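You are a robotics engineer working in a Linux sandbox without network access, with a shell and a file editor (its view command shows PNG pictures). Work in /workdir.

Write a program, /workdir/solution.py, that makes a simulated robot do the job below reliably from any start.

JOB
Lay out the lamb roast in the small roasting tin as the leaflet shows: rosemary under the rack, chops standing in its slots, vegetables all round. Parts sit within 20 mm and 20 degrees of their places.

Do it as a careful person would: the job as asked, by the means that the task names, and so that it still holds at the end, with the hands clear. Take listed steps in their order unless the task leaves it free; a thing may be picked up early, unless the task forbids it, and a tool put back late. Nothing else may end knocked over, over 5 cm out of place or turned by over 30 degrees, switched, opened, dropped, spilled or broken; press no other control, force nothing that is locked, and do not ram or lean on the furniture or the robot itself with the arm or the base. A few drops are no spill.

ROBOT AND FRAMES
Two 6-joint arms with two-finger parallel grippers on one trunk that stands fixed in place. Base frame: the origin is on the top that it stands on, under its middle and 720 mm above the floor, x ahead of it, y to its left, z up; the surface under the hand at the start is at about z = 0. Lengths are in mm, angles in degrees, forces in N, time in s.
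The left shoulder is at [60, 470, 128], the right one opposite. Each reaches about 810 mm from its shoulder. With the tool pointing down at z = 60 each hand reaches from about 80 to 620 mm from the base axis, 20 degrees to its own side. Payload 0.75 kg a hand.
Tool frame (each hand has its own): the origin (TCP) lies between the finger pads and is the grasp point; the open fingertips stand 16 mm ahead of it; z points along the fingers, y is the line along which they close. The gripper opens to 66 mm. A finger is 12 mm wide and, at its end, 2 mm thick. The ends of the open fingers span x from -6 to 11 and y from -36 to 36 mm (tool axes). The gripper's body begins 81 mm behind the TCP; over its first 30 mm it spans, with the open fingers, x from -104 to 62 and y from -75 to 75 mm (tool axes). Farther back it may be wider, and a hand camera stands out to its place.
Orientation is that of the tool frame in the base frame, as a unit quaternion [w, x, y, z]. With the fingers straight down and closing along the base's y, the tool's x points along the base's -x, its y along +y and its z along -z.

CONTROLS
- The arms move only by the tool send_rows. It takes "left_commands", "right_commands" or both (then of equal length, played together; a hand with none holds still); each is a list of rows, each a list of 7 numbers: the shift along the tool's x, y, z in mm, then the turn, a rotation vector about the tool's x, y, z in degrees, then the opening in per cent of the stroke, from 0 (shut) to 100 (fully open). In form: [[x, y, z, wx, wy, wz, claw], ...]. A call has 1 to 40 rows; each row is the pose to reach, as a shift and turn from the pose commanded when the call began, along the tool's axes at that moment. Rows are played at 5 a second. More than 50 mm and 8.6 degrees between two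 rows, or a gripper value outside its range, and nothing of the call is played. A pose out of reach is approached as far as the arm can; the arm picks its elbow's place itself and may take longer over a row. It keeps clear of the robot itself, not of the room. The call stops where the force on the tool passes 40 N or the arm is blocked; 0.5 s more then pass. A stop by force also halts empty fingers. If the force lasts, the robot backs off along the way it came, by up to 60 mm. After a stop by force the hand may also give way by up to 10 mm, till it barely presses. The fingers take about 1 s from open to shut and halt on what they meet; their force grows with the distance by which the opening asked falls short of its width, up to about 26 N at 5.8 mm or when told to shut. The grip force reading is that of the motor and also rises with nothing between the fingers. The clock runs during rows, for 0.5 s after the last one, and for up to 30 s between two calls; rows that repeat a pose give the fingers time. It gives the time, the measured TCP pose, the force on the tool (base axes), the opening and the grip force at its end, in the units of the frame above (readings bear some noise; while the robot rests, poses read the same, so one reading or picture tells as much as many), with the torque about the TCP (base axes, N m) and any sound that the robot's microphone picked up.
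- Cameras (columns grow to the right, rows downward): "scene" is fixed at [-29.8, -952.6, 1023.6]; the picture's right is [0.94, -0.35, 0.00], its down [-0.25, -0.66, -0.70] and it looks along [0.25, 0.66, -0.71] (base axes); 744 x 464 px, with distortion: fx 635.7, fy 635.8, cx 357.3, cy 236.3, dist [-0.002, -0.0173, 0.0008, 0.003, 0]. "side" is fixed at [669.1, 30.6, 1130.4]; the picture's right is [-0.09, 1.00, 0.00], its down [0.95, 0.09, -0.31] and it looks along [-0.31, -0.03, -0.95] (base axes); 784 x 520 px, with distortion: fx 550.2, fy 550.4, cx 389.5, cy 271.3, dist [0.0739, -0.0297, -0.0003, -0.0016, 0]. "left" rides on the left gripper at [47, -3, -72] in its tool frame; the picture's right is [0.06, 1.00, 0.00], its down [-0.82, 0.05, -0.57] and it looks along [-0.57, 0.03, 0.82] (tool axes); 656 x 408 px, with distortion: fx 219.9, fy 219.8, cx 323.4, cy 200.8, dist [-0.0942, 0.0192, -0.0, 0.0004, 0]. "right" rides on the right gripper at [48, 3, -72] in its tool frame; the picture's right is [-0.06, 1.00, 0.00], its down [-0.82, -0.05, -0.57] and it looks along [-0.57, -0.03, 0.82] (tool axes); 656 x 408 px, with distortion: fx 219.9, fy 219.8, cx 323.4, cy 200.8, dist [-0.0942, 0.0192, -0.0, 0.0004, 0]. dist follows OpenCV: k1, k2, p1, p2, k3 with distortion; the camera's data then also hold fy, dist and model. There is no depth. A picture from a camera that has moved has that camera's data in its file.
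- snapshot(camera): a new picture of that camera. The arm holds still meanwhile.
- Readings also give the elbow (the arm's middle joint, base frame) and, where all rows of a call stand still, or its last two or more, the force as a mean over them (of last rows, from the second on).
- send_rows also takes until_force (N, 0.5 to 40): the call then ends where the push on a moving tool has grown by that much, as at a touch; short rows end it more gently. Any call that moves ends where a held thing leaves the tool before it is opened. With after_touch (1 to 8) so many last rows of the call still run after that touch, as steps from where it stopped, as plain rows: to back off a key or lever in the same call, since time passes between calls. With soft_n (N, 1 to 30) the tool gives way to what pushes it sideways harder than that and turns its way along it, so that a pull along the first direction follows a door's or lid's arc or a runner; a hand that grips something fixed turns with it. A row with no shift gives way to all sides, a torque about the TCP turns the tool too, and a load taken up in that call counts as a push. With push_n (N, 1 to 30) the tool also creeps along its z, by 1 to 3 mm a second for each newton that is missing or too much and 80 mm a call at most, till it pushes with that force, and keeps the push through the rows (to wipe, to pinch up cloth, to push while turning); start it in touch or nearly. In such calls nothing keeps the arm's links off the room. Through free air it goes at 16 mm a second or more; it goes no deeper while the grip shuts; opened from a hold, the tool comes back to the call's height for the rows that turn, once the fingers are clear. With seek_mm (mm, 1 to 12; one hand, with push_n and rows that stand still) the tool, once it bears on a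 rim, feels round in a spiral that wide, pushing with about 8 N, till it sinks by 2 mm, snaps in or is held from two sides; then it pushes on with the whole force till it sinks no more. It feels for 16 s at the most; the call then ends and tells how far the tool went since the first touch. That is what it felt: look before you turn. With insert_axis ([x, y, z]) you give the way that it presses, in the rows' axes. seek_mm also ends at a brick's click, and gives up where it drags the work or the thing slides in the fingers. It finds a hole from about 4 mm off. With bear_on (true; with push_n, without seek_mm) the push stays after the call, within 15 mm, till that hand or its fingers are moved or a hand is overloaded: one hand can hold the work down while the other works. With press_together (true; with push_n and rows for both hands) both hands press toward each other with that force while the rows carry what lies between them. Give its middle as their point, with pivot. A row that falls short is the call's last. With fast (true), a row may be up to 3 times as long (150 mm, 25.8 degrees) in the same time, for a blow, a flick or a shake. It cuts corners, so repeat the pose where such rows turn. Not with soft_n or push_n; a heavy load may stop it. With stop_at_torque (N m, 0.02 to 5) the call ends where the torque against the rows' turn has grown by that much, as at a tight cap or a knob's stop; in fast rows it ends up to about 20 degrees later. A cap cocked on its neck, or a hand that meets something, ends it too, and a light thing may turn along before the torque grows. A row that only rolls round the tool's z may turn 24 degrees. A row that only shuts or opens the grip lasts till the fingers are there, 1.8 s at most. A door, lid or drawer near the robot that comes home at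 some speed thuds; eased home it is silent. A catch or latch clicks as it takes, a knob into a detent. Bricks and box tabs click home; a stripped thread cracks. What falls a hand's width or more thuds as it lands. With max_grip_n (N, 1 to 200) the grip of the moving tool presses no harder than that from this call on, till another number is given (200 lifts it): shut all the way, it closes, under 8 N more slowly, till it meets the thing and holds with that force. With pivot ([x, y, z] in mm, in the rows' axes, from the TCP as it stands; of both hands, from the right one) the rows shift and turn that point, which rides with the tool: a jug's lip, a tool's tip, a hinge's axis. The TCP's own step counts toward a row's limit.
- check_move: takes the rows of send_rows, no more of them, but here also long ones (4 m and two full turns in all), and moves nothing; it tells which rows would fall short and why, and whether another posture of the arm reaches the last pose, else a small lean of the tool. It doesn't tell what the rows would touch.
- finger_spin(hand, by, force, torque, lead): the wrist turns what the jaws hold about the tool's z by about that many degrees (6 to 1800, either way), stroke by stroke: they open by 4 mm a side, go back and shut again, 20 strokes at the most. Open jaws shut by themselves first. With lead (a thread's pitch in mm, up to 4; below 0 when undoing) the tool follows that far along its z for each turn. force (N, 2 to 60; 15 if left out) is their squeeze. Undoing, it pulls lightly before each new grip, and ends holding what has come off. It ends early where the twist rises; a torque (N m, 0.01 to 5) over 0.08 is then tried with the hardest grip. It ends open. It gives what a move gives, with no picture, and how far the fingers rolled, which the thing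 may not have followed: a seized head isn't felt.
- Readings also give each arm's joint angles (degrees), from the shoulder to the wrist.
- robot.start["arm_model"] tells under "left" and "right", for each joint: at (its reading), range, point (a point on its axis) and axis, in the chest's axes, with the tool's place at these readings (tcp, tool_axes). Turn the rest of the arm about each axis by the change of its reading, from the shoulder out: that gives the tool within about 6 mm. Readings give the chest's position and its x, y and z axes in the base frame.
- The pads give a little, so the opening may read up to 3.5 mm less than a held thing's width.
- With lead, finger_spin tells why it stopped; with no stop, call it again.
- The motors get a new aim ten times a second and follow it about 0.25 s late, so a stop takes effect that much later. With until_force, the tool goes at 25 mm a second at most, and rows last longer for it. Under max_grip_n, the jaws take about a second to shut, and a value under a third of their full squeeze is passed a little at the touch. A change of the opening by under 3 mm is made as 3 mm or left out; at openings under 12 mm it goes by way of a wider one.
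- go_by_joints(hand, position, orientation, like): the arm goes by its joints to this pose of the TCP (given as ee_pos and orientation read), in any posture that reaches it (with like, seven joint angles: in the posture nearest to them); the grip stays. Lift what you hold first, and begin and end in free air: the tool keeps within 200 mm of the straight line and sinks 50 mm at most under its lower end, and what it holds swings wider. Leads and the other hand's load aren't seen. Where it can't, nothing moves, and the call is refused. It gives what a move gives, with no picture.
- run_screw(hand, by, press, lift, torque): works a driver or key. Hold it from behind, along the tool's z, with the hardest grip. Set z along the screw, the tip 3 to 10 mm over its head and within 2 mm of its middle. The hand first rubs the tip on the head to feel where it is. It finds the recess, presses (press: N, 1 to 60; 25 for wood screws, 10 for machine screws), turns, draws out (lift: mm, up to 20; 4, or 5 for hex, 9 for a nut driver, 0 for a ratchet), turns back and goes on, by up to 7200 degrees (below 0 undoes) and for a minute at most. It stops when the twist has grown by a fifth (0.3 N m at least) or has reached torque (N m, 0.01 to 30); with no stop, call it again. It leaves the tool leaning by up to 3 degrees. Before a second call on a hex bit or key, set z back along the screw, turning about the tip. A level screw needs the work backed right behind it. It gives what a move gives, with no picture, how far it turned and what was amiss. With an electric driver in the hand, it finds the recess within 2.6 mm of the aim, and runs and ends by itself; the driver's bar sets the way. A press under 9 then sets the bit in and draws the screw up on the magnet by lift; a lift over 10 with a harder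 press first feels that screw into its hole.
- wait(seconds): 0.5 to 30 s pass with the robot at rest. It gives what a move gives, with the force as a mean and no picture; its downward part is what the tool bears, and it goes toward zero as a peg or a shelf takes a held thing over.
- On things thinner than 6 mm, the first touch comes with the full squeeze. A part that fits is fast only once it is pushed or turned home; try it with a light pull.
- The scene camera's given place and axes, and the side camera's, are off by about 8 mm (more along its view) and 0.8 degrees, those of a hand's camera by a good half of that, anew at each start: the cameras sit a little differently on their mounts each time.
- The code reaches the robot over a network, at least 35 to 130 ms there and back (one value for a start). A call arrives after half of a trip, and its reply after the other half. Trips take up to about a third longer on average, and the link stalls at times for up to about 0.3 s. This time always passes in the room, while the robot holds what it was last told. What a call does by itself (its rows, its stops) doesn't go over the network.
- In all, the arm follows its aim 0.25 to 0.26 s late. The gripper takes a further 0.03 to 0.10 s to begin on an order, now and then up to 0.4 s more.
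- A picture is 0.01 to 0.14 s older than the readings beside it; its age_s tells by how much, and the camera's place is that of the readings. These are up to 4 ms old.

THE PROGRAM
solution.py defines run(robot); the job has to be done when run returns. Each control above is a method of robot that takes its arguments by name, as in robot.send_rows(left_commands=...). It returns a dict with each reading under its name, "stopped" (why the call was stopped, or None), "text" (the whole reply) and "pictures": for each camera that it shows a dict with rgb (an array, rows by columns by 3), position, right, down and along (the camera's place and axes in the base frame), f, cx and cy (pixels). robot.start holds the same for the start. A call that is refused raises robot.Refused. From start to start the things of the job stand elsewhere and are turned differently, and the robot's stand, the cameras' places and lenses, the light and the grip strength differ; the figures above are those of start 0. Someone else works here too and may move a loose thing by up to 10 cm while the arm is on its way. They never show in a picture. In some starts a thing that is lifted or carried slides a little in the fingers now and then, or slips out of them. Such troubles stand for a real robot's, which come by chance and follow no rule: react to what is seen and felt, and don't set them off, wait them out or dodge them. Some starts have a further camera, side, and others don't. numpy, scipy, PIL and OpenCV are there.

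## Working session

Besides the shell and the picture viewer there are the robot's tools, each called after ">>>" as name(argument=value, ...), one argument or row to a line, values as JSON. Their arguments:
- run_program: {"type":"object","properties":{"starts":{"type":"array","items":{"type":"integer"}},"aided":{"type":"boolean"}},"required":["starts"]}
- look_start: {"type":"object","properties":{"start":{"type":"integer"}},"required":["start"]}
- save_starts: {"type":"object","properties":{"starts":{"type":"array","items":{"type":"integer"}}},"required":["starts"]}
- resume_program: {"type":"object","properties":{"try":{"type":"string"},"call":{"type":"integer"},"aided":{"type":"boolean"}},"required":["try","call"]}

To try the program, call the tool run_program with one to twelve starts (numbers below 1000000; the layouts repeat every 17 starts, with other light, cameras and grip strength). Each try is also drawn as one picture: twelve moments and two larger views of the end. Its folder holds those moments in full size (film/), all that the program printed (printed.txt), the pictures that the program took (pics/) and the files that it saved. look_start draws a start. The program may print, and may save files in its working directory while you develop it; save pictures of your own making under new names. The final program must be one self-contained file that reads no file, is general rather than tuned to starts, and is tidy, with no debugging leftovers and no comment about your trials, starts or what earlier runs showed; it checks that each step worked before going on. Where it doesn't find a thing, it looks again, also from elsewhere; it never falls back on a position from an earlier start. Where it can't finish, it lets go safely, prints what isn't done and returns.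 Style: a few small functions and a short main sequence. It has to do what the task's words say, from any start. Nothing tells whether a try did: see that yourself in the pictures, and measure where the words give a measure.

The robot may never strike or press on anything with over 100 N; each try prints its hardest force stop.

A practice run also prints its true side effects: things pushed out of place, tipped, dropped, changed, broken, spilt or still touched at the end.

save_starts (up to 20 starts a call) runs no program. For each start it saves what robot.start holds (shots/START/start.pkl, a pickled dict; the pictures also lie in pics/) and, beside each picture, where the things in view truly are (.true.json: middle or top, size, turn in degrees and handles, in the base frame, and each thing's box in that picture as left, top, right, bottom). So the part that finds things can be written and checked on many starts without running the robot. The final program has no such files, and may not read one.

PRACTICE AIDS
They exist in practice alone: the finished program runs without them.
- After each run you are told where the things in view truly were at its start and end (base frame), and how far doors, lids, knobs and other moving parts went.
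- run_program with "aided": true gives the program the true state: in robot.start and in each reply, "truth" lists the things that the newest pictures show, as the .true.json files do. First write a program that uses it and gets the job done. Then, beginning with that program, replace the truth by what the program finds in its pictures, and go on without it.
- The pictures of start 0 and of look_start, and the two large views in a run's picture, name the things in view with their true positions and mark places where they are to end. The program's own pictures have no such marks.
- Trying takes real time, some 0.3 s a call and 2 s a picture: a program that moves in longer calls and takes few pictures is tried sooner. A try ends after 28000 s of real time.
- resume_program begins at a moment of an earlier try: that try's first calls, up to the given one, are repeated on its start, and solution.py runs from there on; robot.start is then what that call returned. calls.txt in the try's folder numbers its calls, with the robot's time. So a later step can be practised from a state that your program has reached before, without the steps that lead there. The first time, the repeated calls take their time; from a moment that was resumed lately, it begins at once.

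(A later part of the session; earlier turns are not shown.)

View /workdir/view/seq.png

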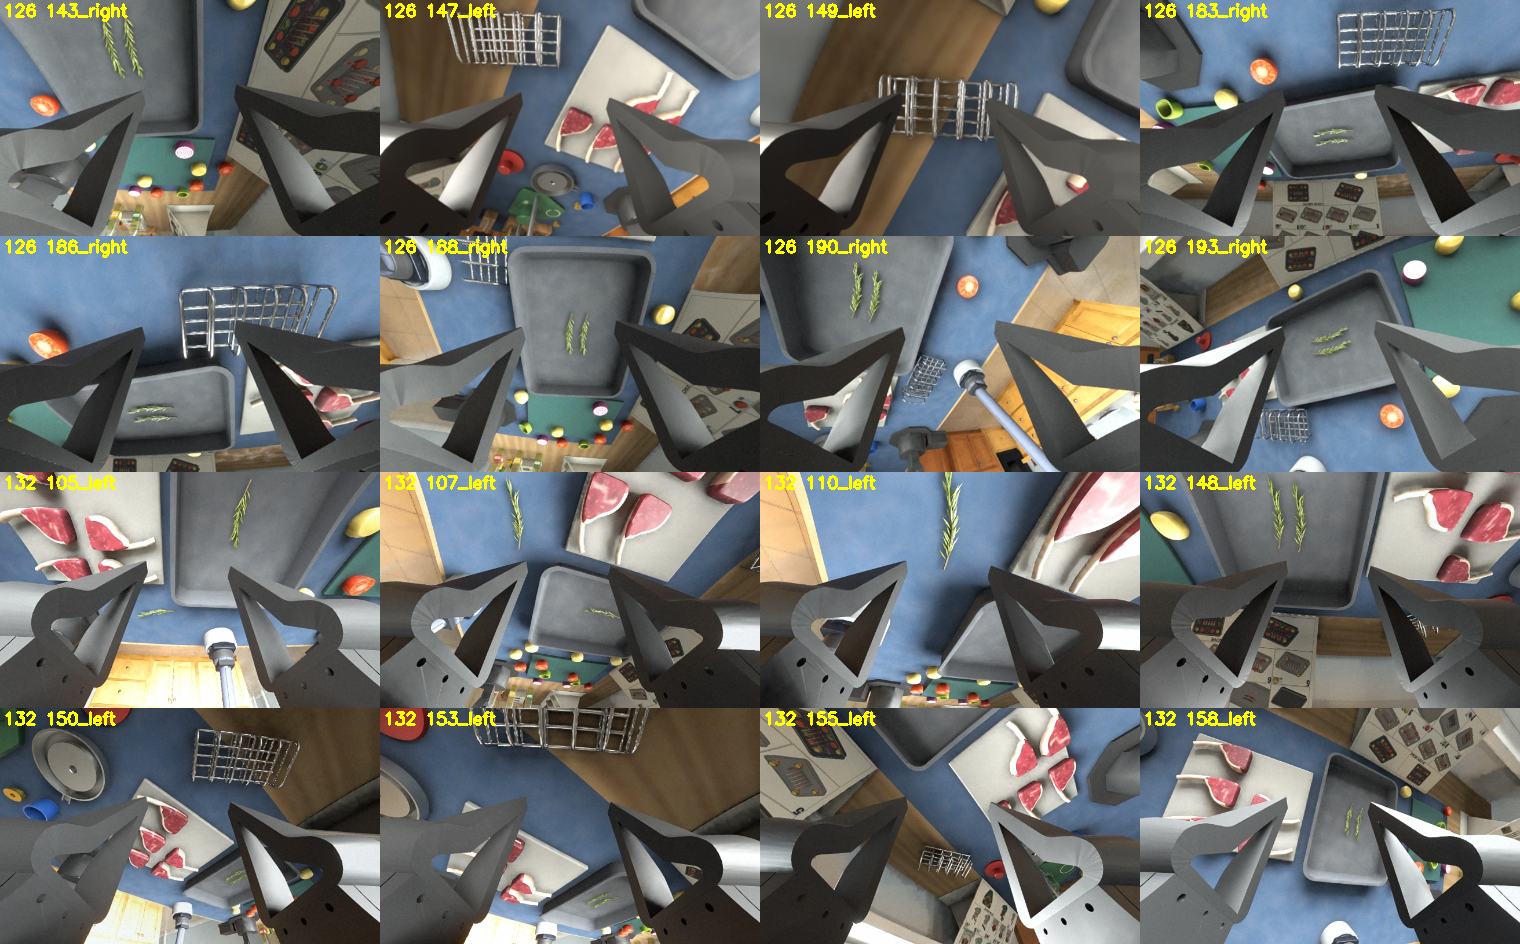

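```bash
cd /workdir; cmp solution.py runs/026_start150/solution.py && echo "same as tried"; grep -n -i -E "open\(|pickle|truth|imwrite|imread|\.save|log\(\"|TODO|debug|start [0-9]|trial" solution.py; head -17 solution.py; grep -n "print(" solution.py
```

```text
same as tried
"""Lay out the lamb roast in the roasting tin as the leaflet shows.

The hand cameras survey the table, which also calibrates the arms. Each part is then found by
its outline, carried to its place and checked there. Lengths are in mm, angles in degrees, and
a pose is a 4 x 4 matrix.
"""
import copy
import itertools
from contextlib import suppress
from dataclasses import dataclass, field, replace

import cv2
import numpy as np
from scipy import ndimage
from scipy.spatial import cKDTree
from scipy.spatial.transform import Rotation

1302:            print(f"Looking again: {setback.args[0]}")
1315:        print(f"Nothing is done: {setback.args[0]}")
1322:    print(f"Not in place: {', '.join(undone)}" if undone else "The roast is laid out.")
```

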